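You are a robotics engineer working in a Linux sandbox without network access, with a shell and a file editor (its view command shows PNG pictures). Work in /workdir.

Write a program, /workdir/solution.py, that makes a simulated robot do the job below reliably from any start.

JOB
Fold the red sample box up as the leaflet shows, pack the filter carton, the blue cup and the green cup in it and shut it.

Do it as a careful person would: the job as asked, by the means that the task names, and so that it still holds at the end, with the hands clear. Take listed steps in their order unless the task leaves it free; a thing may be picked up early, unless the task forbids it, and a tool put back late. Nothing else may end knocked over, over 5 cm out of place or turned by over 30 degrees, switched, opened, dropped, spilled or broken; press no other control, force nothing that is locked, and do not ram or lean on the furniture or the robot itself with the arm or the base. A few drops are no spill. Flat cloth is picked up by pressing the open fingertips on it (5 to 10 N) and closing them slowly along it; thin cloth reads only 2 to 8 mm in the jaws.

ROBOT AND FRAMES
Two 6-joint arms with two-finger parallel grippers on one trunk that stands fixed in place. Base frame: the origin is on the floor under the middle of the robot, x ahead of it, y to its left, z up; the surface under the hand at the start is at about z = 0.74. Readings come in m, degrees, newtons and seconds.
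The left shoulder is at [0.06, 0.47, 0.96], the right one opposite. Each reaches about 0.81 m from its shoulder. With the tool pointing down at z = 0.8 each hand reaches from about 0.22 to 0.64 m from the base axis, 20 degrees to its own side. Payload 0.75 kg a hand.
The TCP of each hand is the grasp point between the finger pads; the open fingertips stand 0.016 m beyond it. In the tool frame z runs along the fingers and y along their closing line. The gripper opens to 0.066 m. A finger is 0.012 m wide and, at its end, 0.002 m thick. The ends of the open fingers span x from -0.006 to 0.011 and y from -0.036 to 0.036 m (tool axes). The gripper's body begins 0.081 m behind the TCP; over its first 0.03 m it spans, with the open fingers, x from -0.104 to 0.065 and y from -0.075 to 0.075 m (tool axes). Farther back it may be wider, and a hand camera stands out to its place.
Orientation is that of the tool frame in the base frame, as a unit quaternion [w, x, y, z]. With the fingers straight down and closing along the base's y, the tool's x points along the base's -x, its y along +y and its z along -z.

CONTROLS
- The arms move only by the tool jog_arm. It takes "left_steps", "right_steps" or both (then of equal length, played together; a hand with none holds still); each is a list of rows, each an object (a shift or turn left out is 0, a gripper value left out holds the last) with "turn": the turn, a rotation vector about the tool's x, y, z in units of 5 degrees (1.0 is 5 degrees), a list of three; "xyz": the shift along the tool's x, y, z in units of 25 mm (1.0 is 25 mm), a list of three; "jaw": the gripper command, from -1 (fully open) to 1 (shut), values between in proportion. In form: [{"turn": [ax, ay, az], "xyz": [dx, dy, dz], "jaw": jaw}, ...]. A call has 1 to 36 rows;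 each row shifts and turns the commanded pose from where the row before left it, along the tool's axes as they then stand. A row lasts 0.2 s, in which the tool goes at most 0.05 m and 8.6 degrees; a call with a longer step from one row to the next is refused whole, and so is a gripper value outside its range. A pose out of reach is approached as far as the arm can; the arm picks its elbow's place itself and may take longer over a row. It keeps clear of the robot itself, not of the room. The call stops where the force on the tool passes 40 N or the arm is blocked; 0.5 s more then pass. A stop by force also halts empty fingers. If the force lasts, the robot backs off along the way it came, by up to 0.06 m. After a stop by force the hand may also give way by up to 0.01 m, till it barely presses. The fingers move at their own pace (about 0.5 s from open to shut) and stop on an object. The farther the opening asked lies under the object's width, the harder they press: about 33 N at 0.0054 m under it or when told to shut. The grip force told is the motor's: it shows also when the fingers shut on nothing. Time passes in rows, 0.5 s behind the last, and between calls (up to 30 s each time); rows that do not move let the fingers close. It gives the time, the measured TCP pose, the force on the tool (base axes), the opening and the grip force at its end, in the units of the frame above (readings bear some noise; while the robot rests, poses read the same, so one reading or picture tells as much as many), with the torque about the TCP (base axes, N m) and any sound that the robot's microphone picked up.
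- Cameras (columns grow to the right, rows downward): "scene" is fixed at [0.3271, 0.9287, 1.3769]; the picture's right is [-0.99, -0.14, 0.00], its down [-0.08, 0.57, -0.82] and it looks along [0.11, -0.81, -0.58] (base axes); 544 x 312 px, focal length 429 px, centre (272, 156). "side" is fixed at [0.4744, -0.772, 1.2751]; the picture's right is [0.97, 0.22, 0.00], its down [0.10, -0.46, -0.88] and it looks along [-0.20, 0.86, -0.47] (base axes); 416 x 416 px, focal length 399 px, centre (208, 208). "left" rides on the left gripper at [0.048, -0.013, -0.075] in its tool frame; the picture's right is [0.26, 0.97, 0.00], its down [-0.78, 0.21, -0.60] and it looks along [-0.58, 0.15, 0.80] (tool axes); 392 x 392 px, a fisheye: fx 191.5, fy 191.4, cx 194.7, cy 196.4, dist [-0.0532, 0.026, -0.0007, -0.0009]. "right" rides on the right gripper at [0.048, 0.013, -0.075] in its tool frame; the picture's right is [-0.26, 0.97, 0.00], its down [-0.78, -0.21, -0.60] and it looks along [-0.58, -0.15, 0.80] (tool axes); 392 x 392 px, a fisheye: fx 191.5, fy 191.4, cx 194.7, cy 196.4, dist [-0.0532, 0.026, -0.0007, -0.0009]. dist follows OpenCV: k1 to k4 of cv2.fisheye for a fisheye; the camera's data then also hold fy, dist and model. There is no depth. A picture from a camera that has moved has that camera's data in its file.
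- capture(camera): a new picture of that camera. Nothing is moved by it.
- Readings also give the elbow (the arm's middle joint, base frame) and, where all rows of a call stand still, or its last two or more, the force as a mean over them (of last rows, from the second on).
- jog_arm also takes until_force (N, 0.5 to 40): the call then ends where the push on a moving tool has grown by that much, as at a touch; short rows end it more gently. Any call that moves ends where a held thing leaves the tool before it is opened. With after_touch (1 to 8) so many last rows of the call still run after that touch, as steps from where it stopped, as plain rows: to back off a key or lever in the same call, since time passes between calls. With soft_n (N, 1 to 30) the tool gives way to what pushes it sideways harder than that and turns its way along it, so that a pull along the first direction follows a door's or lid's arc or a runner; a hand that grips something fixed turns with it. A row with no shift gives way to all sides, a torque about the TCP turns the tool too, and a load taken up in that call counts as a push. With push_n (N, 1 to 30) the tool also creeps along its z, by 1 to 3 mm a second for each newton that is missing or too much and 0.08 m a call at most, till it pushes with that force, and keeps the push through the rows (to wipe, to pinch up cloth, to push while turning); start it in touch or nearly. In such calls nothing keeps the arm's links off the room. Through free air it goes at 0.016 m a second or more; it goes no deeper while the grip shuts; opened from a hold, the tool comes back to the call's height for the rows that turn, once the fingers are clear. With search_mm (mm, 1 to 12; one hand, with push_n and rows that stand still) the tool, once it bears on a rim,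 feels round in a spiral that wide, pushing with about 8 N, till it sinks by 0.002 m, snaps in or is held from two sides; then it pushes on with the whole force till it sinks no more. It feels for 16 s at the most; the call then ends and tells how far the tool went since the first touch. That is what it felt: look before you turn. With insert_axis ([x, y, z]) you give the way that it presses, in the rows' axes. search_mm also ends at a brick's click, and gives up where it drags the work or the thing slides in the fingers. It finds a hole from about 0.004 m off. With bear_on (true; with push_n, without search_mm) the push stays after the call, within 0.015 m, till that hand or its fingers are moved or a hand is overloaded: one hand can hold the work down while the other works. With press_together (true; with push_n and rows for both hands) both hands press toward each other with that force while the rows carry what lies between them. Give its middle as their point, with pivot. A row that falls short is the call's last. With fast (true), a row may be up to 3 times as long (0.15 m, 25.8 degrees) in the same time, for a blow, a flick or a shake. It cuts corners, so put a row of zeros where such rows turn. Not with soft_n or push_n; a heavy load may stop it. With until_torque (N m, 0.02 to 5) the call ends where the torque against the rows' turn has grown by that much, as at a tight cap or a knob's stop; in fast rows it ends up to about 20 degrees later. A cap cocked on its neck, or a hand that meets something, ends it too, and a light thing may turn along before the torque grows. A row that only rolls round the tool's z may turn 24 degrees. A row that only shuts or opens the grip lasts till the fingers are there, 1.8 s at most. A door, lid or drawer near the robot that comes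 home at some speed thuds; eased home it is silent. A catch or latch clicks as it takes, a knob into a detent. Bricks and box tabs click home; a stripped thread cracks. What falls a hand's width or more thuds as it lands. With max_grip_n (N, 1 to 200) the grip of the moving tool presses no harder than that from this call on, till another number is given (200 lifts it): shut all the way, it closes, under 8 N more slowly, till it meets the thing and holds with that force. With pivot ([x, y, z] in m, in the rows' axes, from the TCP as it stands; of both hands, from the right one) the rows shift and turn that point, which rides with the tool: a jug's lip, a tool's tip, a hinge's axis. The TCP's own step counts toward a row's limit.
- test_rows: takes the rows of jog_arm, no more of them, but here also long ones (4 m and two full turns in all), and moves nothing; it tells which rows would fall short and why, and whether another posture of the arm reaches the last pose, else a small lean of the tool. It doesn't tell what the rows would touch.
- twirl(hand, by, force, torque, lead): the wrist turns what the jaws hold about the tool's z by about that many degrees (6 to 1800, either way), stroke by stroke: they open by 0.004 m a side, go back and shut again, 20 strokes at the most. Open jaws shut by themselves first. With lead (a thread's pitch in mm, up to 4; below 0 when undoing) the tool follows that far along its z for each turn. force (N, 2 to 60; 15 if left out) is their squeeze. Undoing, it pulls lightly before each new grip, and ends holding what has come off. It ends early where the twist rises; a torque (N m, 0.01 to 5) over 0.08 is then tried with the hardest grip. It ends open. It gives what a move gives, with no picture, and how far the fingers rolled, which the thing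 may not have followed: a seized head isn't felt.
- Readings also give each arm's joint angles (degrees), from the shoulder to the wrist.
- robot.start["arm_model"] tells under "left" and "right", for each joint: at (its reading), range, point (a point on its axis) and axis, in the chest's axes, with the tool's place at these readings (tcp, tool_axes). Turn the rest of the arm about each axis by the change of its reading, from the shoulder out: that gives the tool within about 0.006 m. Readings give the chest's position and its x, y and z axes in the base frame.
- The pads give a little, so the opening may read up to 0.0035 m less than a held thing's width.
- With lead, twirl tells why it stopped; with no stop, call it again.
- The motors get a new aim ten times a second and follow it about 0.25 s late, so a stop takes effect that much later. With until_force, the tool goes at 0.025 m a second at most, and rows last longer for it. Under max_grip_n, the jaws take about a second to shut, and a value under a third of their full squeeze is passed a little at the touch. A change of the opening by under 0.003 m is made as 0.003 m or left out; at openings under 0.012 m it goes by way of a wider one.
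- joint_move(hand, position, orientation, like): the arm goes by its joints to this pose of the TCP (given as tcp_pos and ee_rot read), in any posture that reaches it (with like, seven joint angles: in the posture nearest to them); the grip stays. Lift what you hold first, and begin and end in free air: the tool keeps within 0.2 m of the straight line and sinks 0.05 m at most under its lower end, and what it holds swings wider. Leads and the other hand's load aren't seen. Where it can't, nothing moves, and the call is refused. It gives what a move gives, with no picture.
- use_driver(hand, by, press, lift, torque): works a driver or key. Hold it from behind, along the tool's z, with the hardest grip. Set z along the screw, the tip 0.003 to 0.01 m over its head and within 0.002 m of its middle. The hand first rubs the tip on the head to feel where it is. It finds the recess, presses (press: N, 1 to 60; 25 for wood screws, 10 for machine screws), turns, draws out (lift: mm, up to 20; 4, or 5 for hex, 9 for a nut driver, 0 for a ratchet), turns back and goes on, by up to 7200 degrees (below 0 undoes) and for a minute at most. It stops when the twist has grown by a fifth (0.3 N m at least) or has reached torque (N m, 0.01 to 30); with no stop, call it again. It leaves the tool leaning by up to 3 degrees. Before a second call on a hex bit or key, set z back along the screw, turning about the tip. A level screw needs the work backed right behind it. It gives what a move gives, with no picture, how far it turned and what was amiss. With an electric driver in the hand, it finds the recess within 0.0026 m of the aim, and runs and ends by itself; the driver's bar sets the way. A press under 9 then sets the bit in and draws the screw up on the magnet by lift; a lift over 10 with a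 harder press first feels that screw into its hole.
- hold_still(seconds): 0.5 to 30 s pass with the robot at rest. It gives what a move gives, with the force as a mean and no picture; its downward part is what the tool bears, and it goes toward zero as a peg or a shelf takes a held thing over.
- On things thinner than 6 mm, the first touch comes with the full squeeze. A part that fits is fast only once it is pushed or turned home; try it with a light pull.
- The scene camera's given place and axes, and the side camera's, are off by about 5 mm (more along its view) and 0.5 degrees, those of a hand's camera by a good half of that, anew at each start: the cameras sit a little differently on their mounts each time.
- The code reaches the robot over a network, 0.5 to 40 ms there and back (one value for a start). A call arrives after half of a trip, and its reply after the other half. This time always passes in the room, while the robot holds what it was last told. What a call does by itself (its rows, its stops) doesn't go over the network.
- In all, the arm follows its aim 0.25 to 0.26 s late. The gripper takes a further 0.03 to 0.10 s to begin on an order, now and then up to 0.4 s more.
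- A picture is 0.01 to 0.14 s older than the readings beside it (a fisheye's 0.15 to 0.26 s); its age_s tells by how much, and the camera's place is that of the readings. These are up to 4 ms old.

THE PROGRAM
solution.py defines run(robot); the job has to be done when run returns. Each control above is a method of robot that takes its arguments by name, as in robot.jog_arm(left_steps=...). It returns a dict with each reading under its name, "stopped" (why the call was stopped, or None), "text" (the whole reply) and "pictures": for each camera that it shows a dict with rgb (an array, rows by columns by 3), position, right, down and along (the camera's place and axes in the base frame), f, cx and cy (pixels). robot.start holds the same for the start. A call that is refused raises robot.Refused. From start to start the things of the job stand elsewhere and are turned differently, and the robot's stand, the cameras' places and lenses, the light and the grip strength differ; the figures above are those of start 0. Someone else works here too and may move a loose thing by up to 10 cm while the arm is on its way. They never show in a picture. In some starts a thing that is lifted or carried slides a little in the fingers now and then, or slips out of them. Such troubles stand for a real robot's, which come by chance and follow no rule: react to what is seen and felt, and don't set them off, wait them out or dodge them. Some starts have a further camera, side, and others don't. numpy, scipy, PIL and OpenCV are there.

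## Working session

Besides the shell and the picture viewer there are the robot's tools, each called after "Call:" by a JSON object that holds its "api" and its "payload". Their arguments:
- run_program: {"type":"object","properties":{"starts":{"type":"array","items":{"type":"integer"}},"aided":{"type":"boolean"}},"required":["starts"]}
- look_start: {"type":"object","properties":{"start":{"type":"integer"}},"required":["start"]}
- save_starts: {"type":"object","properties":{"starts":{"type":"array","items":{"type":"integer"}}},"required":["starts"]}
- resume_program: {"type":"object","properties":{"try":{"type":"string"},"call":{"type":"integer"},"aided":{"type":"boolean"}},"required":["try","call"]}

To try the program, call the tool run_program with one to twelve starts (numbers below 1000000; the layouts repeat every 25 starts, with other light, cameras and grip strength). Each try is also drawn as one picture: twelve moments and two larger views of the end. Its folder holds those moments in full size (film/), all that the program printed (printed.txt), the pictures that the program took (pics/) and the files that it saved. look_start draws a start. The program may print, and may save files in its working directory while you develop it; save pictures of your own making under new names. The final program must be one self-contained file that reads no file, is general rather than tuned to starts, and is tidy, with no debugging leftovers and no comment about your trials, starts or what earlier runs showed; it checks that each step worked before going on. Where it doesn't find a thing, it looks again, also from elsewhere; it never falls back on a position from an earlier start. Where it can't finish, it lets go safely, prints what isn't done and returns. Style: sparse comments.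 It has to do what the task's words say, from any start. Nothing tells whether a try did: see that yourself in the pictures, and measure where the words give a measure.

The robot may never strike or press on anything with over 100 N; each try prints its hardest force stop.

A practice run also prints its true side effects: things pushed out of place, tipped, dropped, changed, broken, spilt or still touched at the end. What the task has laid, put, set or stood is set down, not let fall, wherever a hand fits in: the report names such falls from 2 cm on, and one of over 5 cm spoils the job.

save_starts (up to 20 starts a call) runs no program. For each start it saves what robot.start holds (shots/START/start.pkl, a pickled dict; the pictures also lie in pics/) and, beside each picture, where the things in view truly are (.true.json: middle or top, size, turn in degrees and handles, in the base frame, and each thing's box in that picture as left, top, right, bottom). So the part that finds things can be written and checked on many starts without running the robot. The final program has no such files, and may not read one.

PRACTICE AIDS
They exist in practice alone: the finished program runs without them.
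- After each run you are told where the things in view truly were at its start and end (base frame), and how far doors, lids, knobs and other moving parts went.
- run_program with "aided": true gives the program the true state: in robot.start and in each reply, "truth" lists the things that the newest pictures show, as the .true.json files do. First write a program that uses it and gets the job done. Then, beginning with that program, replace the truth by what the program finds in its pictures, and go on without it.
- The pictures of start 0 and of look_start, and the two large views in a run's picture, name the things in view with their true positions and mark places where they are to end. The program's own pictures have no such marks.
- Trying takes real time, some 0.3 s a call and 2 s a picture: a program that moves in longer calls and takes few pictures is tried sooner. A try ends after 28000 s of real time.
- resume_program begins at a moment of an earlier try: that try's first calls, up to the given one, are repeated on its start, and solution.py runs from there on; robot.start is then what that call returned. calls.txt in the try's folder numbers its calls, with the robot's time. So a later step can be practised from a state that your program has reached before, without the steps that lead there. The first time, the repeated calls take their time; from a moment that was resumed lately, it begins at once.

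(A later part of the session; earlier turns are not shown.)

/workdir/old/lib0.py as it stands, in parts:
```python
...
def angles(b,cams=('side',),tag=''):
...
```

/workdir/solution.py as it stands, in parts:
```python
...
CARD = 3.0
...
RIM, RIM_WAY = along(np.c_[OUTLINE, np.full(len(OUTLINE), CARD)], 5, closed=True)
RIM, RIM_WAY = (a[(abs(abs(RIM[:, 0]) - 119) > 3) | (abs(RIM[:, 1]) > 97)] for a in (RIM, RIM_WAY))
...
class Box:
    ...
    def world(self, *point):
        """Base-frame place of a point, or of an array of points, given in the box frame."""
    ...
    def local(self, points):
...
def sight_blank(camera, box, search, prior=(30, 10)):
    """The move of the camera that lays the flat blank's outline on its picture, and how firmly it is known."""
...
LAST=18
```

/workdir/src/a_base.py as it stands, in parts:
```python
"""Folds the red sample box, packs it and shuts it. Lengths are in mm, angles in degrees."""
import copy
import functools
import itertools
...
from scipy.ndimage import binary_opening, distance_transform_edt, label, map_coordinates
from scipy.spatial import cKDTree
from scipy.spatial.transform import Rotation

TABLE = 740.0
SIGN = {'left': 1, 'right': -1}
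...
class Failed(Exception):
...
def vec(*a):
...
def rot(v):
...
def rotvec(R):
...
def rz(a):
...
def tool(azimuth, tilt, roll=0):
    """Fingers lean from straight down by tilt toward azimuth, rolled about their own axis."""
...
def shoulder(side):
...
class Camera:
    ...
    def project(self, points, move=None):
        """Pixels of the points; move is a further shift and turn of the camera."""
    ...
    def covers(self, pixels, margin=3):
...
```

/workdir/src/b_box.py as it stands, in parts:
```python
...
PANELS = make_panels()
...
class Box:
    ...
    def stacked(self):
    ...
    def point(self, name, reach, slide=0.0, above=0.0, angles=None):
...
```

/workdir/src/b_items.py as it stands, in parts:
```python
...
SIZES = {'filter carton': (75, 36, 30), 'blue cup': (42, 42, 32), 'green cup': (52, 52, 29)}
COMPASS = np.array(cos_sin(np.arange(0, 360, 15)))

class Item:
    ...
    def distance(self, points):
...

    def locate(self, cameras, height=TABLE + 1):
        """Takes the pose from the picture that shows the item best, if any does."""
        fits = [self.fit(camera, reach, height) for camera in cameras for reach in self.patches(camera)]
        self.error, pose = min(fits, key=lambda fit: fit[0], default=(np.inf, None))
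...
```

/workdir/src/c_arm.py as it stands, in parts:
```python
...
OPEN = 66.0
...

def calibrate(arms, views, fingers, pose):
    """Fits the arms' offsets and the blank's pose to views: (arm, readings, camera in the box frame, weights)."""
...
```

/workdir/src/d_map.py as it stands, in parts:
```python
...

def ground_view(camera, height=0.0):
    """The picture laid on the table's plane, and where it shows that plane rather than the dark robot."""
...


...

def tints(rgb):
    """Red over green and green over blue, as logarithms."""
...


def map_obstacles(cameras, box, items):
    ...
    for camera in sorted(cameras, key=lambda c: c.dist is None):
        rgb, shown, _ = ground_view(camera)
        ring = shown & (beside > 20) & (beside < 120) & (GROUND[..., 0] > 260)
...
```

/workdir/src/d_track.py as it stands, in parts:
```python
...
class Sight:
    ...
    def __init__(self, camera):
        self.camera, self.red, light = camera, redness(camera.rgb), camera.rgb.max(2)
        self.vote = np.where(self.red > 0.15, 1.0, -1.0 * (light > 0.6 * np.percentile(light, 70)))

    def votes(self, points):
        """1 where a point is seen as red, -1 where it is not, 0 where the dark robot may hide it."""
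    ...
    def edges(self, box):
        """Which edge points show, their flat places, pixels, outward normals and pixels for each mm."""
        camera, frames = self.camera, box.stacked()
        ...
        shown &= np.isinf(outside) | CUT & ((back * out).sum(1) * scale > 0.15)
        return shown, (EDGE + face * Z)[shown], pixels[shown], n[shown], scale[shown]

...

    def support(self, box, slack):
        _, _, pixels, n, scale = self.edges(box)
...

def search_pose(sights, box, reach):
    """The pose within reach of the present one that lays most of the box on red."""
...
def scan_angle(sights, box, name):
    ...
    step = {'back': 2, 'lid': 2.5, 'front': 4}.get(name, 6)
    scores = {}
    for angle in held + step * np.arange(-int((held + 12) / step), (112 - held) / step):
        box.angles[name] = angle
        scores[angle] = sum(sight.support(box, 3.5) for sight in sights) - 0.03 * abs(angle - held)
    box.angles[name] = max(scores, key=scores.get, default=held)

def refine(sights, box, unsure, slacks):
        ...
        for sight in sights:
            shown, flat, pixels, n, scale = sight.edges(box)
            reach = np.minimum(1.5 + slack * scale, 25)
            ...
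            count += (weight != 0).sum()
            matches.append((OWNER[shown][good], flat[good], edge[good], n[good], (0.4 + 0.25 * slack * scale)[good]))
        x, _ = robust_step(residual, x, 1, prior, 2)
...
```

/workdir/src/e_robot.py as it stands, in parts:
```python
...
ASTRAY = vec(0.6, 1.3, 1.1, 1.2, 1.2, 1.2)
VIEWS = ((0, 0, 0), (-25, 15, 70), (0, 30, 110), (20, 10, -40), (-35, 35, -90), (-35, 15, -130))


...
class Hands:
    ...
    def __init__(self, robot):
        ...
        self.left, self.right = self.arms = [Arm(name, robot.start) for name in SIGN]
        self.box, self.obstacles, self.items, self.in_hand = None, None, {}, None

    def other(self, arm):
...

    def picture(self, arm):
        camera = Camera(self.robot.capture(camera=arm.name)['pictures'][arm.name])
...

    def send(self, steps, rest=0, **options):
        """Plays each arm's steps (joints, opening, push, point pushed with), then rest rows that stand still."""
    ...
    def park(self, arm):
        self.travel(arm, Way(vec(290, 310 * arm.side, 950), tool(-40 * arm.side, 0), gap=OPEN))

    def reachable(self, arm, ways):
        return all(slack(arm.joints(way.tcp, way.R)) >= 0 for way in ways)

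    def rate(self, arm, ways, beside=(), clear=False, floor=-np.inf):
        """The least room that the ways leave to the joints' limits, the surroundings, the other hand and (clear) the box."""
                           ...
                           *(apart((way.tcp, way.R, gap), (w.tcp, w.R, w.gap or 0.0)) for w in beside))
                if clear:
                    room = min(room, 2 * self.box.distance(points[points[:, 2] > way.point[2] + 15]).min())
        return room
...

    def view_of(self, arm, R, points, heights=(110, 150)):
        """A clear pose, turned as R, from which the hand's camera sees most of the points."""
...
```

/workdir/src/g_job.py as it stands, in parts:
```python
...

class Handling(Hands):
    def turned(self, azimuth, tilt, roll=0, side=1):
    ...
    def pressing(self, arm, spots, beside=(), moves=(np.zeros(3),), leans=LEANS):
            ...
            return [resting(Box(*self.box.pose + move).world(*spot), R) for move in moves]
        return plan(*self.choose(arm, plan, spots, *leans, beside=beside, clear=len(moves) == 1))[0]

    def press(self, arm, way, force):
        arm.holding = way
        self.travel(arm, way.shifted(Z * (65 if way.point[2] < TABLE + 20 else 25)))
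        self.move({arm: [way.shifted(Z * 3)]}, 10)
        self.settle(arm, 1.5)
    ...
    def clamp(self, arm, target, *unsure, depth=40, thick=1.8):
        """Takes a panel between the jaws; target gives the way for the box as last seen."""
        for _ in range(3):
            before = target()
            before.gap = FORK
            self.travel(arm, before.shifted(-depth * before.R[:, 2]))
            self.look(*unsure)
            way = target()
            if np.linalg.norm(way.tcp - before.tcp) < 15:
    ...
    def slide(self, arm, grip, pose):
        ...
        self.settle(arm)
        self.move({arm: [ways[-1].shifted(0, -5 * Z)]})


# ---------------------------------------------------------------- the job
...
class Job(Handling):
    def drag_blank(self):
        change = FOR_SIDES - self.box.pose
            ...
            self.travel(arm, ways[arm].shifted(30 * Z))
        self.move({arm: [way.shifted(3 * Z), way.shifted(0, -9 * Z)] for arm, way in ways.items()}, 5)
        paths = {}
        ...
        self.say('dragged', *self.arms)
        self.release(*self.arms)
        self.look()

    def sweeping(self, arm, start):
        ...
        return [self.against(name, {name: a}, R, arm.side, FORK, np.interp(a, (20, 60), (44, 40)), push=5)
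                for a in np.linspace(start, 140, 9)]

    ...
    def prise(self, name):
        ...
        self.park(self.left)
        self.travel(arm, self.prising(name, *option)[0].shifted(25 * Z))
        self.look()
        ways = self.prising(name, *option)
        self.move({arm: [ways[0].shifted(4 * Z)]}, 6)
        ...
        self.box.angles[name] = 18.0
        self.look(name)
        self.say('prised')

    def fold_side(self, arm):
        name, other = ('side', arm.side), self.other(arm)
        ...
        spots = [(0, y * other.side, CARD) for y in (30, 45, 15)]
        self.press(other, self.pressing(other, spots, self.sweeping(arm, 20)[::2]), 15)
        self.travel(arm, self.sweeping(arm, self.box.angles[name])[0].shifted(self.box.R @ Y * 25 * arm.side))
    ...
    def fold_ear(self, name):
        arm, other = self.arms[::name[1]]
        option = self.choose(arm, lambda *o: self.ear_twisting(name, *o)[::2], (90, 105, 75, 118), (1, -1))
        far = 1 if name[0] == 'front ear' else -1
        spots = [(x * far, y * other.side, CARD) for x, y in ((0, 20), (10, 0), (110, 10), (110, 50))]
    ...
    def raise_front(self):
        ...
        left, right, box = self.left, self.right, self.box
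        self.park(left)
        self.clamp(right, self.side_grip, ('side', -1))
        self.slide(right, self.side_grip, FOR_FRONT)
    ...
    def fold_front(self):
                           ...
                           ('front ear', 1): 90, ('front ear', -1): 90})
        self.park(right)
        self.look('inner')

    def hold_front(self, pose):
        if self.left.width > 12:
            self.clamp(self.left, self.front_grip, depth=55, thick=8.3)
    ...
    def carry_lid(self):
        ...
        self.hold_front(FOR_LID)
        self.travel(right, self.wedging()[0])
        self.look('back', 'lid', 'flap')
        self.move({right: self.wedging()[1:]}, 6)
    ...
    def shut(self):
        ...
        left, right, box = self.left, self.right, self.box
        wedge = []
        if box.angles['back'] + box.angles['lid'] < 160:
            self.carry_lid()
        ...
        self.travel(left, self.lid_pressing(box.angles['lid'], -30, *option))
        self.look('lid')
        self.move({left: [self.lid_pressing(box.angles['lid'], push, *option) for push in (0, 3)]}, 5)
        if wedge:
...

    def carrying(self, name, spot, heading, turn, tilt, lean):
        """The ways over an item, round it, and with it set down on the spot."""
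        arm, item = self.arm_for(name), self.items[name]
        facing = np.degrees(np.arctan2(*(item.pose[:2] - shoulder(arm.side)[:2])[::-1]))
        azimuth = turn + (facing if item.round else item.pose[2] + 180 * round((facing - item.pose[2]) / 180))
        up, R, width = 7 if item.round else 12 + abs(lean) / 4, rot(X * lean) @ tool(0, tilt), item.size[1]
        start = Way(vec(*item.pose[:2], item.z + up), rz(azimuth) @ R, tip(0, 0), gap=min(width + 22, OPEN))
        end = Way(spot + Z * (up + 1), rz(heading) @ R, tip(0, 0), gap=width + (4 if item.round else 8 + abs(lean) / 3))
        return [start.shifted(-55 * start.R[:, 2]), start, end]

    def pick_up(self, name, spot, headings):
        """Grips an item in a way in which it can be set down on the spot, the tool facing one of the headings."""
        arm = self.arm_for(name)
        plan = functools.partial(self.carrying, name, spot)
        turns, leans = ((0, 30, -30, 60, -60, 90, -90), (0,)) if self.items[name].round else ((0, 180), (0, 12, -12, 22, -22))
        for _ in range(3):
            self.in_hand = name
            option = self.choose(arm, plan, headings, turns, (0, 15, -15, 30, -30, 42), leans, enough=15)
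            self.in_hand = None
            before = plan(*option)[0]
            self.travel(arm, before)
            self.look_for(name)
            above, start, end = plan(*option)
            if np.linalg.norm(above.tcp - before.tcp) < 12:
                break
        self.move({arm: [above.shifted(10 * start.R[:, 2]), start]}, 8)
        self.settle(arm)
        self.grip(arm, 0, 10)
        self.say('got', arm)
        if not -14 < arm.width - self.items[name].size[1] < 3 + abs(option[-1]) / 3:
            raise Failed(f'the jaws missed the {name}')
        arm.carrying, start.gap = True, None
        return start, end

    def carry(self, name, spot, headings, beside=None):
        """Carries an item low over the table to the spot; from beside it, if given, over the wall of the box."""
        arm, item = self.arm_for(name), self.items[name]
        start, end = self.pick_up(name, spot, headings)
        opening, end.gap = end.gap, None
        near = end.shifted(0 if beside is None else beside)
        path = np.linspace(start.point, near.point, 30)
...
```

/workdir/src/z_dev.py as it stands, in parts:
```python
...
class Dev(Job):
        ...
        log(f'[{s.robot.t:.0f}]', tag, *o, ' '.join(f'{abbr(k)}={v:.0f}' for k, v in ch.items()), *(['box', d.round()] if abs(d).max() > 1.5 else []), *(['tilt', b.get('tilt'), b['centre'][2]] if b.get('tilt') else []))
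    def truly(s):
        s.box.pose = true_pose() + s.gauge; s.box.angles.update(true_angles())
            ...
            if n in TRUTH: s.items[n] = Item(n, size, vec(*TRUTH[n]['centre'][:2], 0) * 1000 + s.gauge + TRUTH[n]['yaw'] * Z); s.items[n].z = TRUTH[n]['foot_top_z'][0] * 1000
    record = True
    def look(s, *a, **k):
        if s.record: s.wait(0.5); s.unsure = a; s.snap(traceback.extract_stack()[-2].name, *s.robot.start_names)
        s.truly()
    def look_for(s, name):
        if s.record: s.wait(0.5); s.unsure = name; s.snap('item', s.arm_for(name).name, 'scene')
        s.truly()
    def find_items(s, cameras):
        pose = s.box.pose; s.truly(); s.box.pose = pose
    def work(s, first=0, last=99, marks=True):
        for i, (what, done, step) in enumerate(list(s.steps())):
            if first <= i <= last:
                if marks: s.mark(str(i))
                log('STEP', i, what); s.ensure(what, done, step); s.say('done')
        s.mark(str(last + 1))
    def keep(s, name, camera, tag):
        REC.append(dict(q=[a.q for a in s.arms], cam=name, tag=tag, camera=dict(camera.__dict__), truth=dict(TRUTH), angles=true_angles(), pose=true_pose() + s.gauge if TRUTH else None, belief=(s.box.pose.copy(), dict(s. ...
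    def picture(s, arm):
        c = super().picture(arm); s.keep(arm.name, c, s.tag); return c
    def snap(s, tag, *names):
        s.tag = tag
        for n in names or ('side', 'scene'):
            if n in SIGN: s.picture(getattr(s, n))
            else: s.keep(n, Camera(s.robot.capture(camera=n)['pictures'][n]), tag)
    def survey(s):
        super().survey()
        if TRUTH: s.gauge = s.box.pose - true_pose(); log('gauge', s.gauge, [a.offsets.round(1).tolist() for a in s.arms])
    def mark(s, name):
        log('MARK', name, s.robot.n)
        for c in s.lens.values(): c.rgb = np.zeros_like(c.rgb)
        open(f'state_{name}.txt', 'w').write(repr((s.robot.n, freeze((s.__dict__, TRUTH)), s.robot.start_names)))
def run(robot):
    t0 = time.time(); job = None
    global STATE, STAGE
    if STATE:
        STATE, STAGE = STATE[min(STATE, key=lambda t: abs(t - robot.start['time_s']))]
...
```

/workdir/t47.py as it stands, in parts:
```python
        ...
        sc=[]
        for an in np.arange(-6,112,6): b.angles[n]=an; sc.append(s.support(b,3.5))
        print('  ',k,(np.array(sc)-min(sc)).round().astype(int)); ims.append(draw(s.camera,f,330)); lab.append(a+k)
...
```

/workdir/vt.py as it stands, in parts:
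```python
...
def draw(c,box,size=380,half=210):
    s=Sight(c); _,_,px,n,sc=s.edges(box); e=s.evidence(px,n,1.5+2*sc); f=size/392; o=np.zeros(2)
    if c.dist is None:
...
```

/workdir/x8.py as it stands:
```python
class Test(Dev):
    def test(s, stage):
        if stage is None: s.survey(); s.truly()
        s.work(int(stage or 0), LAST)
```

View /workdir/v/a.png

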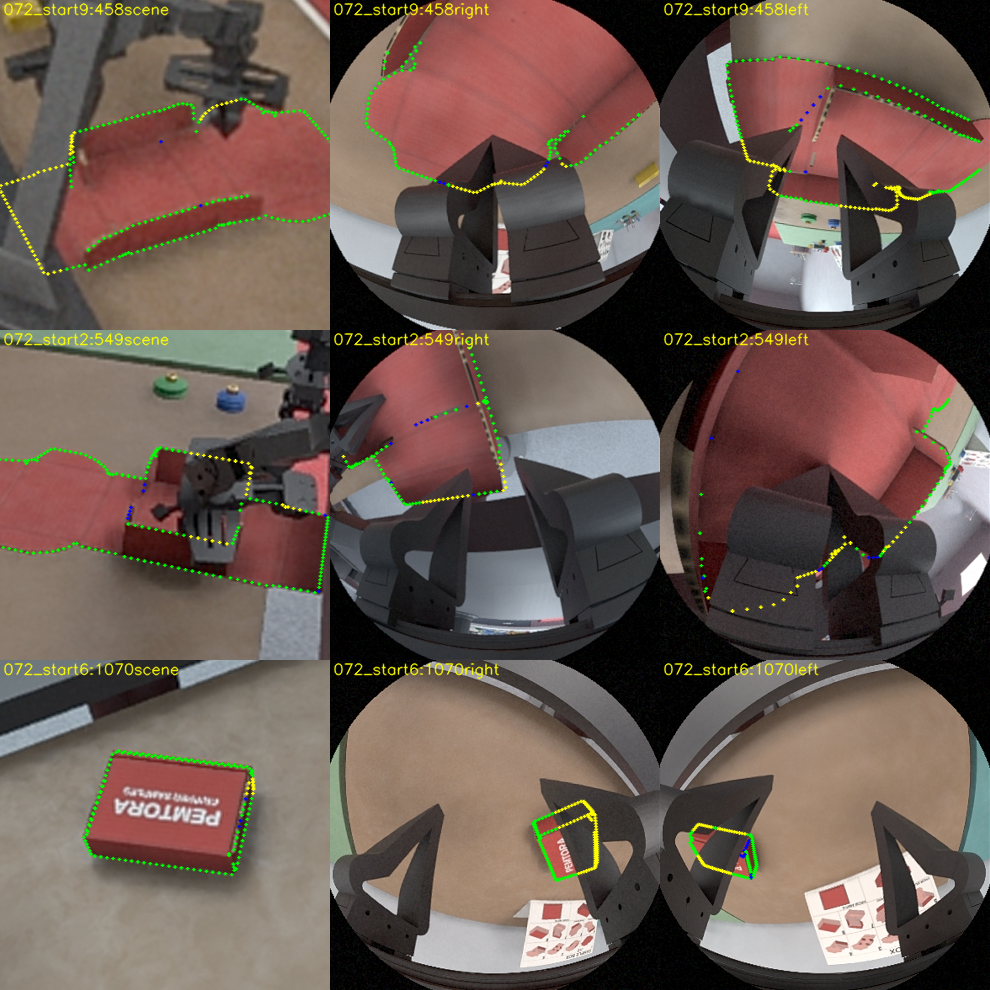

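```bash
cd /workdir; python3 - <<'E'
p='/workdir/src/d_track.py'; s=open(p).read()
i=s.index("    def support("); j=s.index("def search_pose")
s=s[:i]+'''    def support(self, box, scale):
        """How much red the box covers and how many of its cut edges show inside it; scale is pixels for each mm."""
        outlines = self.camera.project(folded(box.stacked(), OWNER, EDGE))
        cover = np.zeros(self.red.shape, np.uint8)
        for number in range(len(PANELS)):
            cv2.fillPoly(cover, [np.int32(outlines[OWNER == number].clip(-2000, 2000) * 8)], 1, shift=3)
        _, _, pixels, n, scales, within = self.edges(box)
        cuts = self.evidence(pixels, n, 1.5 + 3.5 * scales) * within * np.minimum(scales, 1)
        return self.vote[cover > 0].sum() / (40 * max(scale, 0.6) ** 2) + cuts.sum()


'''+s[j:]
s=s.replace("return shown, (EDGE + face * Z)[shown], pixels[shown], n[shown], scale[shown]","return [a[shown] for a in (OWNER, EDGE + face * Z, pixels, n, scale, np.isfinite(outside))]")
s=s.replace('"""Which edge points show, their flat places, pixels, outward normals and pixels for each mm."""','"""The edge points that show: panel, flat place, pixel, outward normal, pixels for each mm, and if red lies beyond."""')
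s=s.replace("shown, flat, pixels, n, scale = sight.edges(box)","owner, flat, pixels, n, scale, _ = sight.edges(box)").replace("OWNER[shown][good]","owner[good]")
s=s.replace("""    scores = {}
    for angle in held + step * np.arange(-int((held + 12) / step), (112 - held) / step):
        box.angles[name] = angle
        scores[angle] = sum(sight.support(box, 3.5) for sight in sights) - 0.03 * abs(angle - held)
""","""    scales = [sight.camera.f[0] / np.linalg.norm(box.point(name, 30) - sight.camera.p) for sight in sights]
    scores = {}
    for angle in held + step * np.arange(-int((held + 12) / step), (112 - held) / step):
        box.angles[name] = angle
        scores[angle] = sum(map(Sight.support, sights, [box] * 4, scales)) - 0.15 * min(abs(angle - held), 24)
""")
s=s.replace("""        self.vote = np.where(self.red > 0.15, 1.0, -1.0 * (light > 0.6 * np.percentile(light, 70)))
""","""        self.vote = np.where(self.red > 0.15, 1.0, -1.0 * (light > 0.6 * np.percentile(light, 70)))
        self.vote *= camera.covers(np.stack(np.indices(light.shape)[::-1], -1))
""")
open(p,'w').write(s)
E
sed -i 's/_,_,px,n,sc=s.edges(box)/_,_,px,n,sc,_=s.edges(box)/' vt.py; sed -i 's/s.support(b,3.5)/s.support(b,s.camera.f[0]\/np.linalg.norm(f.point(n,30)-s.camera.p))/' t47.py
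export OMP_NUM_THREADS=1 OPENBLAS_NUM_THREADS=1; python3 t47.py scene,left,right 072_start9:458 072_start2:549 072_start6:1070; time python3 t46.py scene,left,right a 6
```

```text
072_start9:458 ('front ear', 1) true 86.3 belief 85.0 got 85.8
   scene [1 1 1 1 1 1 1 1 1 1 2 2 2 1 0 0 1 0 0 0]
   right [0 0 0 0 0 0 0 0 0 0 0 0 0 0 0 0 0 0 0 0]
   left [ 0  1  1  1  2  1  1  2  3  3  3  7  8  6  8 14 14  7  4  5]
072_start2:549 ('front ear', -1) true -0.4 belief -0.4 got -0.0
   scene [0 0 0 0 0 0 0 1 1 1 0 0 0 0 0 0 1 1 0 0]
   right [ 4  6 11  5  3  3  3  2  2  1  1  0  1  2  0  1  5  5  5  3]
   left [14 14 14 15 15 15 15 15 15 15 15 15 15 15 15 14 13  9  4  0]
072_start6:1070 lid true 91.8 belief 90 got 93.4
   scene [20 17 15 13  9  4  0  0  2  6 13 22 26 33 42 48 50 50 50 49]
   right [ 0 11 20 34 38 44 51 58 67 73 78 81 85 88 91 94 94 94 94 94]
   left [ 0  4  8 15 20 27 32 36 40 47 52 58 63 67 67 70 74 75 74 75]
169 rms [1.1 1.3 0.5] med [0.6 0.8 0.3] t 2.3 share [69.3 73.8 84.3] fits [164.  209.2 299. ]
front 6 0.1 0.8 3 | top 1 0.0 0.0 0 | inner 1 0.0 0.0 0 | back 60 0.5 1.1 25 | lid 18 -0.3 3.5 15 | flap 18 0.7 2.3 61 | sL 37 -2.0 2.0 7 | feL 12 0.1 0.5 12 | beL 12 -0.0 0.5 1 | wL 12 0.8 1.7 4 | sR 36 -0.2 0.9 5 | feR 12 -0.5 0.6 1 | beR 12 0.0 0.2 0 | wR 12 -0.1 0.4 1 | 
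072_start12 270 prise ['sL'] [-0.2 -1.  -0.2] {'sL': -7} 309 56
072_start12 1128 shut ['back', 'lid'] [ 2.2 -1.6 -0.6] {'back': 25, 'lid': -15} 193 85
072_start11 379 clamp ['sL', 'feL'] [ 1.2 -1.8 -0.8] {'feL': 12} 240 51
072_start11 1013 carry_lid ['back', 'lid', 'flap'] [ 1.9 -0.4 -0.2] {'flap': -61} 304 119
072_start11 1089 shut ['back', 'lid'] [ 4.6 -1.9 -2.2] {'lid': -14} 164 57
072_start9 761 raise_back ['back'] [-1.1 -3.5  0.5] {} 334 63
072_start9 1146 shut ['back', 'lid'] [-0.5  0.7 -1.7] {'back': 13, 'lid': -14} 192 59
072_start8 1045 shut ['back', 'lid'] [ 3.6 -1.9 -1.8] {'lid': -8} 206 50
072_start6 1070 shut ['back', 'lid'] [ 0.  -0.6 -0. ] {'back': 22, 'lid': -10} 183 81
072_start2 397 clamp ['sL', 'feL'] [ 1.  -5.5  0.4] {} 237 51
072_start2 1082 shut ['back', 'lid'] [ 2.3 -2.2 -1. ] {'back': 9} 192 54
real	3m20.072s
user	6m33.450s
sys	0m1.385s
```

```bash
cd /workdir; for d in runs/072* runs/069*; do grep '^cal' $d/log.txt | tail -1 | sed 's/.*\] \[/[/' | tr -d ' ,[]' | tr '\n' ' ' >/dev/null; grep '^cal' $d/log.txt | tail -1 | sed 's/.*\] \[/[/'; done; grep END runs/072*/log.txt | cut -d: -f2 | tr '\n' ';'
```

```text
[1.6, 1.6, 1.9, 1.2, 2.0, 1.9, 2.6, 3.4, 1.9, 1.1, 2.9, 0.9]
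[0.9, 2.4, 3.1, 1.0, 1.8, 2.1, 2.4, 1.1, 1.1, 1.1, 2.0, 1.2]
[1.9, 2.4, 2.2, 1.5, 1.2, 1.8, 1.2, 1.4, 0.6, 0.9, 1.0, 1.5]
[1.3, 1.3, 2.6, 1.9, 20.2, 2.4, 1.6, 1.8, 1.1, 0.8, 2.3, 1.8]
[2.0, 2.7, 2.2, 3.2, 2.1, 2.0, 1.3, 1.0, 1.5, 1.3, 2.1, 1.5]
[1.1, 2.3, 1.5, 2.5, 0.8, 1.9, 1.6, 1.1, 1.3, 1.2, 1.0, 0.7]
[2.0, 1.3, 1.3, 0.7, 1.0, 1.2, 1.4, 0.8, 1.5, 0.6, 1.5, 0.7]
[1.2, 1.6, 1.6, 0.8, 1.8, 4.2, 2.1, 1.8, 1.4, 0.6, 1.9, 0.9]
[1.2, 1.9, 1.6, 1.3, 2.1, 0.8, 1.2, 1.3, 0.9, 0.7, 0.8, 1.1]
[0.8, 2.4, 1.8, 1.3, 2.9, 2.1, 1.5, 1.0, 0.8, 1.3, 1.2, 1.0]
[2.6, 1.9, 3.5, 1.6, 1.4, 2.5, 1.3, 0.6, 1.2, 1.8, 1.2, 1.1]
[2.4, 0.7, 1.6, 16.2, 22.5, 2.6, 1.6, 1.4, 1.1, 1.3, 1.0, 2.1]
END 673 1089.1 real 567;END 715 1127.5 real 609;END 661 1081.9 real 545;END 658 1069.5 real 548;END 659 1044.7 real 569;END 715 1145.6 real 602;
```

```bash
cd /workdir; python3 - <<'E'
def sub(s,a,b,n=1):
    assert s.count(a)>=1,a
    assert n!=1 or s.count(a)==1,(a,s.count(a))
    return s.replace(a,b)
def between(s,a,b,new):
    i=s.index(a); j=s.index(b,i) if b else len(s); return s[:i]+new+s[j:]

p='/workdir/src/d_map.py'; s=open(p).read()
s=between(s,'def ground_view','def tints','''def ground_view(camera):
    """The picture laid on the table's plane, and where it shows that plane rather than the dark robot."""
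    pixels = camera.project(GROUND).astype(np.float32)
    rgb = cv2.remap(cv2.GaussianBlur(camera.rgb, (0, 0), 0.8), pixels[..., 0], pixels[..., 1], cv2.INTER_LINEAR)
    shown = camera.covers(pixels)
    middle = shown & (abs(GROUND[..., 0] - 450) < 200) & (abs(GROUND[..., 1] + 50) < 350)
    if middle.sum() < 100:
        return rgb, shown & False
    return rgb, shown & (rgb.max(2) > 0.5 * np.percentile(rgb.max(2)[middle], 70))


''')
s=sub(s,'rgb, shown, _ = ground_view','rgb, shown = ground_view')
open(p,'w').write(s)

p='/workdir/src/d_track.py'; s=open(p).read()
s=sub(s,"(112 - held)","(98 - held)")
s=sub(s,"sum(map(Sight.support, sights, [box] * 4, scales)) - 0.15 * min(abs(angle - held), 24)","sum(s.support(box, scale) for s, scale in zip(sights, scales)) - 0.15 * min(abs(angle - held), 24)")
open(p,'w').write(s)

p='/workdir/src/e_robot.py'; s=open(p).read()
s=sub(s,"""        self.box, self.obstacles, self.items, self.in_hand = None, None, {}, None
""","""        self.box, self.items = Box(380, -60, 0), {name: Item(name) for name in SIZES}
        self.obstacles, self.in_hand = None, None
        self.lens = {name: Camera(picture) for name, picture in robot.start['pictures'].items()}
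        self.fixed = {name: np.zeros(6) for name in self.lens if name not in SIGN}  # each fixed camera's correction
""")
s=between(s,"    def picture(self, arm)","    def send(",'''    def picture(self, name):
        camera = Camera(self.robot.capture(camera=name)['pictures'][name])
        if name in SIGN:
            camera.p, camera.R = getattr(self, name).camera_pose()
        else:
            camera.move(self.fixed[name])
        return camera

    def pictures(self):
        self.wait(0.5)
        return [self.picture(name) for name in (*self.fixed, *SIGN)]

''')
s=sub(s,"tool(-40 * arm.side, 0), gap=OPEN)","tool(-70 * arm.side, 22), gap=OPEN)")
s=sub(s,"                if clear:\n","                if clear and way is ways[0]:\n")
s=between(s,"    def view_of(",None,'''
# ---------------------------------------------------------------- looking

VIEWS = ((-50, 0, 0), (-75, 15, 70), (-50, 30, 110), (-30, 10, -40), (-85, 35, -90), (-85, 15, -130))


class Eyes(Hands):
    def view_of(self, arm, R, points, heights):
        """A clear pose, turned as R, from which the hand's camera sees most of the points."""
        camera = copy.copy(self.lens[arm.name])
        centre, best, choice = points.mean(0), -np.inf, None
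        for dx, dy, z in itertools.product(range(-200, 121, 40), range(-80, 241, 40), heights):
            way = Way(vec(centre[0] + dx, centre[1] + dy * arm.side, TABLE + z), R, gap=OPEN)
            camera.p, camera.R = way.tcp + R @ arm.mount[0], R @ arm.mount[1]
            pixels = camera.project(points)
            seen = camera.covers(pixels, 15) & ((pixels[:, 1] < 140) | (abs(pixels[:, 0] - 195) < 60))
            score = (seen * np.minimum(1, 230 / np.linalg.norm(points - camera.p, axis=1)) ** 2).mean()
            if score > max(best, 0) and slack(arm.joints(way.tcp, R)) >= 0 and self.clearance(arm, arm.joints(way.tcp, R)) > 35:
                best, choice = score, way
        return choice

    def views(self, points, turns=VIEWS[:1], heights=(170, 210)):
        """Each hand's pictures of the points, with its joint readings."""
        shots = []
        for arm in self.arms:
            for azimuth, tilt, roll in turns:
                way = self.view_of(arm, tool(azimuth * arm.side, tilt, roll * arm.side), points, heights)
                if way:
                    self.travel(arm, way, rest=3)
                    shots.append((arm, arm.q, self.picture(arm.name)))
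            self.park(arm)
        return shots

    def look(self, *unsure, guesses=({},), more=()):
        """Updates the items, the box's pose and the unsure creases; returns how far the box was from where it was thought."""
        cameras = [*more, *self.pictures()]
        for name, item in self.items.items():
            item.locate(cameras, self.in_hand == name)
        box, seen = self.box, follow([Sight(camera) for camera in cameras], self.box, unsure, guesses)
        if seen is None:
            raise Failed('the box is not to be seen')
        change, box.pose, box.angles = seen.pose - box.pose, seen.pose, seen.angles
        return np.linalg.norm(change * (1, 1, 2))

    def check(self, *unsure):
        """A last look before touching the box."""
        if self.look(*unsure) > 14:
            raise Failed('the box has moved')

    def seek(self, item):
        ring = np.c_[COMPASS.T * 120, np.full(24, TABLE)]
        for spot in (self.box.pose * (1, 1, 0), (430, -380, 0), (430, 240, 0)):
            if item.pose is None:
                item.locate([shot[2] for shot in self.views(ring + spot)])
        if item.pose is None:
            raise Failed(f'the {item.name} is not to be seen')

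    def inspect(self, creases):
        """A thorough look from both sides, taking nothing for granted about the creases."""
        guesses = [{}] + [dict.fromkeys(creases, angle) for angle in (0.0, 50.0, 89.0) if creases]
        with contextlib.suppress(Failed):
            self.look(*creases, guesses=guesses)
        shots = self.views(folded(self.box.stacked(), *FACES), VIEWS[:2])
        self.look(*creases, guesses=guesses, more=[shot[2] for shot in shots])
        for item in self.items.values():
            self.seek(item)

    def find_blank(self, cameras):
        self.box.pose = search_pose([Sight(camera) for camera in cameras], Box(380, -60, 0), vec(220, 280, 80))
        self.obstacles = map_obstacles(cameras, self.box, self.items.values())

    def calibrate(self, shots):
        """Fits the arms' errors and the blank's pose to the hands' pictures; tells whether they agree."""
        fingers = {}
        for arm in self.arms:
            cameras = [camera for a, _, camera in shots if a is arm]
            if len(cameras) < 3:
                return False
            move, firmness = arm.fit_fingers(cameras)
            fingers[arm] = move, weights(firmness, vec(0.4, 0.4, 0.4, 0.1, 0.1, 0.1))
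        for search in (10, 3):
            views = []
            for arm, q, camera in shots:
                camera.p, camera.R = arm.camera_pose(q)
                found = sight_blank(camera, self.box, search)
                if found:
                    camera.move(found[0])
                    views.append((arm, q, (self.box.local(camera.p), self.box.R.T @ camera.R),
                                  weights(found[1], vec(0.4, 0.4, 0.4, 0.08, 0.08, 0.08))))
            self.box.pose, misfits = fit_arms(self.arms, views, fingers, self.box.pose)
        log('cal', self.box.pose, misfits)
        return all(sum(view[0] is arm and misfit < 6 for view, misfit in zip(views, misfits)) >= 3 for arm in self.arms)

    def align_cameras(self, before, after):
        """Corrects the fixed cameras by the blank's outline; tells whether it lay still between their pictures."""
        rim, moves = self.box.world(RIM), {}
        for name, first, last in zip(self.fixed, before, after):
            found = [sight_blank(camera, self.box, 2, (1, 0.6)) for camera in (first, last)]
            if all(found):
                moves[name] = found[1][0]
                if abs(first.project(rim, found[0][0]) - last.project(rim, found[1][0])).mean() > 0.6:
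                    return False
        log('fixed', *moves.items())
        if moves:
            self.fixed = moves
        return bool(moves)

    def survey(self):
        """Finds the flat blank and measures the errors of the arms and the cameras against its outline."""
        self.find_blank(self.lens.values())
        for arm in self.arms:
            self.align(arm, arm.q)
            self.park(arm)
        for _ in range(3):
            before = self.pictures()
            self.find_blank([*before, *self.lens.values()] if _ == 0 else before)
            shots = self.views(self.box.world(RIM), VIEWS, (110, 150))
            if self.calibrate(shots) and self.align_cameras(before, self.pictures()):
                break
            for arm in self.arms:
                arm.offsets = np.zeros(18)
        else:
            raise Failed('the flat blank could not be measured')
        cameras = [shot[2] for shot in shots] + self.pictures()
        for item in self.items.values():
            item.locate(cameras)
        self.obstacles = map_obstacles(cameras, self.box, self.items.values())
        for item in self.items.values():
            self.seek(item)
''')
s=sub(s,"VIEWS = ((0, 0, 0), (-25, 15, 70), (0, 30, 110), (20, 10, -40), (-35, 35, -90), (-35, 15, -130))\n","")
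s=between(s,"    def reachable(","    def rate(","")
s=sub(s,"            self.find_blank([*before, *self.lens.values()] if _ == 0 else before)\n","            self.find_blank(before)\n")
open(p,'w').write(s)

p='/workdir/src/c_arm.py'; s=open(p).read()
s=sub(s,"def calibrate(arms","def fit_arms(arms")
open(p,'w').write(s)
p='/workdir/src/a_base.py'; s=open(p).read()
s=sub(s,"import copy\n","import contextlib\nimport copy\n").replace("from scipy.spatial import cKDTree\n","")
open(p,'w').write(s)
p='/workdir/src/b_items.py'; s=open(p).read()
s=sub(s,"def locate(self, cameras, height=TABLE + 1):","def locate(self, cameras, carried=False):")
s=sub(s,"self.fit(camera, reach, height) for","self.fit(camera, reach, TABLE + (LIFT if carried else 1)) for")
s=sub(s,"COMPASS = ","LIFT = 9.0\nCOMPASS = ")
open(p,'w').write(s)

p='/workdir/src/g_job.py'; s=open(p).read()
s=sub(s,"class Handling(Hands)","class Handling(Eyes)")
s=sub(s,"beside=beside, clear=len(moves) == 1","beside=beside, clear=True")
s=sub(s,"""        self.travel(arm, way.shifted(Z * (65 if way.point[2] < TABLE + 20 else 25)))
""","""        if way.point[2] < TABLE + 20:
            self.travel(arm, way.shifted(Z * 65))
            self.check()
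        else:
            self.travel(arm, way.shifted(Z * 25))
""")
s=sub(s,"""            self.look(*unsure)
            way = target()""","""            self.check(*unsure)
            way = target()""")
s=sub(s,"""        self.move({arm: [ways[-1].shifted(0, -5 * Z)]})
""","""        self.move({arm: [ways[-1].shifted(0, -5 * Z)]})
        self.look()
""")
s=between(s,"    def drag_blank","        self.move({arm: [way.shifted(3 * Z), way.shifted(0, -9",'''    def lies_at(self, pose, within):
        return (abs(self.box.pose - pose) < within).all()

    def drag_blank(self):
        change = FOR_SIDES - self.box.pose
        moves = [change * share for share in ((0, 0, 0), (0, 0.5, 0.5), (0.3, 1, 1), (1, 1, 1))]
        ways = {}
        for arm in self.arms:
            self.park(arm)
        for arm in self.arms:
            spots = [(x, y * arm.side, CARD) for x, y in ((0, 110), (45, 110), (90, 110), (-45, 110), (135, 65), (0, 50), (-100, 55))]
            spots = [spot for spot in spots if self.box.distance(self.box.world(spot)) < 1][:4]
            ways[arm] = self.pressing(arm, spots, list(ways.values()), moves)
            self.travel(arm, ways[arm].shifted(30 * Z))
        self.check()
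''')
s=sub(s,"""        self.release(*self.arms)
        self.look()
""","""        self.release(*self.arms, height=60)
        self.look()

    def fetch_blank(self):
        if not self.lies_at(FOR_SIDES, (25, 35, 12)):
            self.drag_blank()
""")
s=sub(s,"""shifted(25 * Z))
        self.look()
        ways = self.prising""","""shifted(25 * Z))
        self.check()
        ways = self.prising""")
s=sub(s,"""        for _ in range(3):
            if self.box.angles[name] < 10:
""","""        for _ in range(3):
            self.fetch_blank()
            if self.box.angles[name] < 10:
""")
s=sub(s,"""        self.look(name)
        ways = self.sweeping(arm, self.box.angles[name])
        self.move({arm: [ways[0].shifted(-3 * Z)] + ways[1:]}, 5)
""","""        self.check(name)
        ways = self.sweeping(arm, self.box.angles[name])
        self.move({arm: [ways[0].shifted(-3 * Z)] + ways[1:-4]}, 5)
        for way in ways[-4:]:
            if np.linalg.norm(arm.force) < 22:
                self.move({arm: [way]}, 5)
""")
s=sub(s,"for a in np.linspace(start, 140, 9)]","for a in (*np.linspace(start, 129, 8), 132, 135, 138, 141)]")
s=sub(s,"self.sweeping(arm, 20)[::2]","self.sweeping(arm, 20)[::2] + self.sweeping(arm, 20)[-1:]")
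s=sub(s,"""        arm, other = self.arms[::name[1]]
""","""        arm, other = self.arms[::name[1]]
        self.fetch_blank()
""")
s=sub(s,"""        self.park(left)
        self.clamp(right, self.side_grip""","""        if not self.lies_at(FOR_FRONT, (25, 35, 12)):
            self.fetch_blank()
        self.park(left)
        self.clamp(right, self.side_grip""")
s=sub(s,"""        self.park(right)
        self.look('inner')
""","""        self.park(right)
        self.look('front')
        if 'click' not in self.sounds:
            raise Failed('the tabs did not click')
""")
s=sub(s,"""        self.travel(right, self.wedging()[0])
        self.look('back', 'lid', 'flap')""","""        self.travel(right, self.wedging()[0])
        self.check('back', 'lid', 'flap')""")
s=sub(s,"""        wedge = []
        if box""","""        wedge, self.items = [], {}
        if box""")
s=sub(s,"        self.look('lid')\n","        self.check('lid')\n")
s=between(s,"    def carrying(",None,'''    def carrying(self, name, spot, heading, turn, tilt, lean):
        """The ways over an item, round it, and with it set down on the spot."""
        arm, item = self.arm_for(name), self.items[name]
        facing = np.degrees(np.arctan2(*(item.pose[:2] - shoulder(arm.side)[:2])[::-1]))
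        azimuth = turn + (facing if item.round else item.pose[2] + 180 * round((facing - item.pose[2]) / 180))
        up, R, width = 7 if item.round else 12 + abs(lean) / 4, rot(X * lean) @ tool(0, tilt), item.size[1]
        start = Way(item.place + Z * up, rz(azimuth) @ R, tip(0, 0), gap=min(width + 22, OPEN))
        end = Way(spot + Z * (up + 1), rz(heading) @ R, tip(0, 0), gap=width + (4 if item.round else 8 + abs(lean) / 3))
        return [start.shifted(-55 * start.R[:, 2]), start, end]

    def pick_up(self, name, spot, headings):
        """Grips an item in a way in which it can be set down on the spot, the tool facing one of the headings."""
        arm, item = self.arm_for(name), self.items[name]
        plan = functools.partial(self.carrying, name, spot)
        turns, leans = ((0, 30, -30, 60, -60, 90, -90), (0,)) if item.round else ((0, 180), (0, 12, -12, 22, -22))
        for _ in range(4):
            self.in_hand = name
            option = self.choose(arm, plan, headings, turns, (0, 15, -15, 30, -30, 42), leans, enough=15)
            self.in_hand = None
            before = plan(*option)[0]
            self.travel(arm, before)
            self.look()
            above, start, end = plan(*option)
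            if np.linalg.norm(above.tcp - before.tcp) < 12 and np.linalg.norm(rotvec(above.R @ before.R.T)) < 12:
                break
        if item.error > 4:
            item.pose = None
            raise Failed(f'the {name} is not under the hand')
        self.move({arm: [above.shifted(10 * start.R[:, 2]), start]}, 8)
        self.settle(arm)
        self.grip(arm, 0, 10)
        self.say('got', arm)
        if not -14 < arm.width - item.size[1] < 3 + abs(option[-1]) / 3:
            raise Failed(f'the jaws missed the {name}')
        arm.carrying, self.in_hand, start.gap = True, name, None
        return start, end

    def carry(self, name, start, end):
        """Carries the item in the jaws low over the table, till it hangs over the end."""
        arm, item = self.arm_for(name), self.items[name]
        path = np.linspace(start.point, end.point, 30)
        lift = LIFT if all(o.distance(path).min() > 55 for o in self.items.values() if o is not item) else 42
        self.move({arm: [start.shifted(lift * Z), end.shifted(lift * Z), end.shifted(LIFT * Z)]}, 14)
        self.settle(arm)
        item.pose = np.r_[end.point[:2], item.pose[2] + rotvec(end.R @ start.R.T)[2]]

    def set_down(self, name, end, opening):
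        arm, item = self.arm_for(name), self.items[name]
        self.move({arm: [end]}, 6, 1)
        self.say('down', arm)
        arm.carrying, self.in_hand, item.pose = False, None, None
        self.grip(arm, opening)
        self.move({arm: [end.shifted(-65 * end.R[:, 2])]})
        self.grip(arm, OPEN)
        self.look()

    def is_aside(self, name):
        item = self.items[name]
        if item.pose is None:
            return False
        x, y, _ = item.pose
        return y < max(-495, min(-450, -450 - (x - 400))) if item.round else y > 260 and x < 410

    def put_aside(self, name):
        arm, others = self.arm_for(name), [self.box] + [item for n, item in self.items.items() if n != name]
        spots = sorted(ASIDE[arm.name], key=lambda spot: -min(50, *(o.distance(vec(*spot, TABLE)) for o in others)))
        start, end = self.pick_up(name, vec(*spots[0], TABLE), np.array([0, -40, 40, -80, 80]) * arm.side)
        opening, end.gap = end.gap, None
        self.carry(name, start, end)
        self.set_down(name, end, opening)

    def is_packed(self, name):
        item = self.items[name]
        return item.pose is not None and (abs(self.box.local(item.place)[:2]) < (45, 70)).all()

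    def pack(self, name):
        arm, item, box = self.arm_for(name), self.items[name], self.box
        if self.left.width < 12 or not self.lies_at(FOR_PACKING, (25, 30, 15)):
            self.hold_front(FOR_PACKING)
            self.unclamp(self.left, 55)
        self.park(self.other(arm))
        self.look()
        (x, y), pose = PLACES[name], box.pose.copy()
        start, end = self.pick_up(name, box.world(x, y, CARD), pose[2] + (vec(90, -90) if item.round else vec(0, 180)))
        opening, end.gap = end.gap, None
        beside = end.shifted(box.world(10, 165 * arm.side, 0) - Box(*pose).world(x, y, CARD))
        self.carry(name, start, beside)
        self.look()
        if not self.lies_at(pose, (14, 14, 7)):
            raise Failed('the box has moved')
        # The item may sit off the middle of the jaws.
        turn = 0 if item.round else (box.pose[2] - item.pose[2] + 90) % 180 - 90
        end = beside.swung(item.place, Z * turn).shifted(box.world(x, y, CARD) - item.place)
        log('in hand', item.place - beside.point, turn, item.error)
        self.move({arm: [beside.shifted(65 * Z), end.shifted(62 * Z), end.shifted(38 * Z)]}, 14)
        self.settle(arm)
        self.set_down(name, end, opening)

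    def let_go(self):
        """Takes both hands off whatever they touch; an item in the jaws is set down first."""
        for arm in self.arms:
            arm.restart()
        for arm in self.arms:
            p, R = arm.pose()
            if arm.carrying and arm.width > 25:
                with contextlib.suppress(Stopped):
                    self.move({arm: [Way(p + Z * (TABLE + 12 - arm.where(tip(0, 0))[2]), R)]}, 4)
            arm.carrying = False
            self.grip(arm, min(max(arm.width + 12, 24), OPEN))
        if self.in_hand:
            self.items[self.in_hand].pose, self.in_hand = None, None
        for arm in self.arms:
            p, R = arm.pose()
            self.move({arm: [Way(p - 45 * R[:, 2] + 10 * Z, R)]}, 8)
        for arm in self.arms:
            self.park(arm)
            self.align(arm, arm.aim)

    def steps(self):
        """What is to be done, how to do it, how to tell that it is done, and the creases that it may change."""
        def beyond(name, angle):
            return lambda: self.box.angles[name] > angle
        call, hinges = functools.partial, ('back', 'lid', 'flap')
        for name in sorted(SIZES, key=lambda n: self.items[n].pose[1]):
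            yield f'move the {name} aside', call(self.put_aside, name), call(self.is_aside, name), ()
        yield 'bring the blank within reach', self.drag_blank, call(self.lies_at, FOR_SIDES, (10, 14, 5)), ()
        for arm in self.arms:
            side = 'side', arm.side
            yield f'fold the {arm.name} side', call(self.fold_side, arm), beyond(side, 70), (side,)
        for ear in (('front ear', 1), ('back ear', 1), ('back ear', -1), ('front ear', -1)):
            yield f'fold a {ear[0]}', call(self.fold_ear, ear), beyond(ear, 72), (ear,)
        yield 'lock the front wall', self.fold_front, beyond('front', 80), ('front', 'top', 'inner')
        yield 'raise the back wall', self.raise_back, beyond('back', 28), hinges
        for wing in (('wing', -1), ('wing', 1)):
            yield 'fold a wing', call(self.fold_wing, wing[1]), beyond(wing, 74), ('back', wing)
        yield 'fold the flap', self.fold_flap, beyond('flap', 50), hinges
        for name in SIZES:
            yield f'pack the {name}', call(self.pack, name), call(self.is_packed, name), ()
        yield 'shut the lid', self.shut, lambda: self.box.angles['back'] + self.box.angles['lid'] > 174, hinges

    def ensure(self, step, done, creases):
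        """Does a step unless it is done; after trouble lets go, looks anew and tries again."""
        for attempt in range(5):
            try:
                if attempt:
                    self.let_go()
                    self.inspect(creases)
                if not done() and attempt < 4:
                    step()
                if done():
                    return
                log('NOT DONE')
            except Failed as trouble:
                log('TROUBLE', trouble)
        raise Failed('it did not work in four attempts')
''')
open(p,'w').write(s)

p='/workdir/src/z_dev.py'; s=open(p).read()
s=between(s,"    def truly(s)","    def mark(",'''    record = True
    def errors(s):
        if not TRUTH: return []
        e = s.box.pose - true_pose() - s.gauge; e[:2] = e[:2] @ s.box.R[:2, :2]; a = true_angles(); o = ['err', e]
        o += [f'{abbr(k)}={v:.0f}({a[k]:.0f})' for k, v in s.box.angles.items() if k in a and (abs(v - a[k]) > 6 or k in s.unsure)]
        for n, i in s.items.items():
            d = None if i.pose is None else i.pose[:2] - vec(*TRUTH[n]['centre'][:2]) * 1000 - s.gauge[:2] if n in TRUTH else np.zeros(2)
            if d is None or abs(d).max() > 7: o += [n[:5], d, i.error]
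        return o
    def look(s, *a, **k):
        s.unsure = a; s.tag = [f.name for f in traceback.extract_stack() if f.name not in ('look', 'check')][-1]
        try: d = super().look(*a, **k)
        except Failed: log(f'[{s.robot.t:.0f}] LOST', s.tag, *s.errors()); raise
        log(f'[{s.robot.t:.0f}] look', s.tag, f'd={d:.0f}', *(s.errors() or [s.box.pose, *[f'{abbr(k)}={s.box.angles[k]:.0f}' for k in a]])); return d
    def work(s, first=0, last=99, marks=True):
        if first == 0 and not hasattr(s, 'order'): s.order = None
        items = s.items; s.items = {n: Item(n) for n in SIZES}
        for n, i in s.items.items(): i.pose = items[n].pose if n in items and items[n].pose is not None else np.zeros(3)
        steps = list(s.steps()); s.items = items
        for i, (what, *step) in enumerate(steps):
            if first <= i <= last:
                if marks: s.mark(str(i))
                log('STEP', i, what); s.ensure(*step); s.say('done')
        s.mark(str(last + 1))
    def picture(s, name):
        camera = super().picture(name)
        if s.record: REC.append(dict(q=[a.q for a in s.arms], cam=name, tag=s.tag, camera=dict(camera.__dict__), truth=dict(TRUTH), angles=true_angles(), pose=true_pose() + s.gauge if TRUTH else None, belief=(s.box.pose.copy(), dict(s.box.angles)), gaps=[a.width for a in s.arms], unsure=s.__dict__.get('unsure'), offsets=[a.offsets for a in s.arms], gauge=s.gauge, time=s.robot.t, items={n: i.pose for n, i in s.items.items()}))
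        return camera
    def snap(s, tag): s.tag = tag; s.pictures()
    def survey(s):
        s.tag = 'survey'; s.unsure = ()
        if DROP_SIDE(s.robot.start): s.fixed.pop('side', None); s.lens.pop('side', None); log('NO SIDE')
        super().survey()
        if TRUTH: s.gauge = s.box.pose - true_pose(); log('gauge', s.gauge, *s.errors())
''')
s=sub(s,"def run(robot):","def DROP_SIDE(start): return int(start['pictures']['scene']['rgb'].sum()) % 2\ndef run(robot):")
s=sub(s,"        if first == 0 and not hasattr(s, 'order'): s.order = None\n","")
open(p,'w').write(s)
open('/workdir/x8.py','w').write('''class Test(Dev):
    def test(s, stage):
        if stage is None: s.survey()
        s.work(int(stage or 0), LAST)
''')
E
./go 18; python3 -m pyflakes solution.py 2>/dev/null | head; echo built
```

```text
built
```

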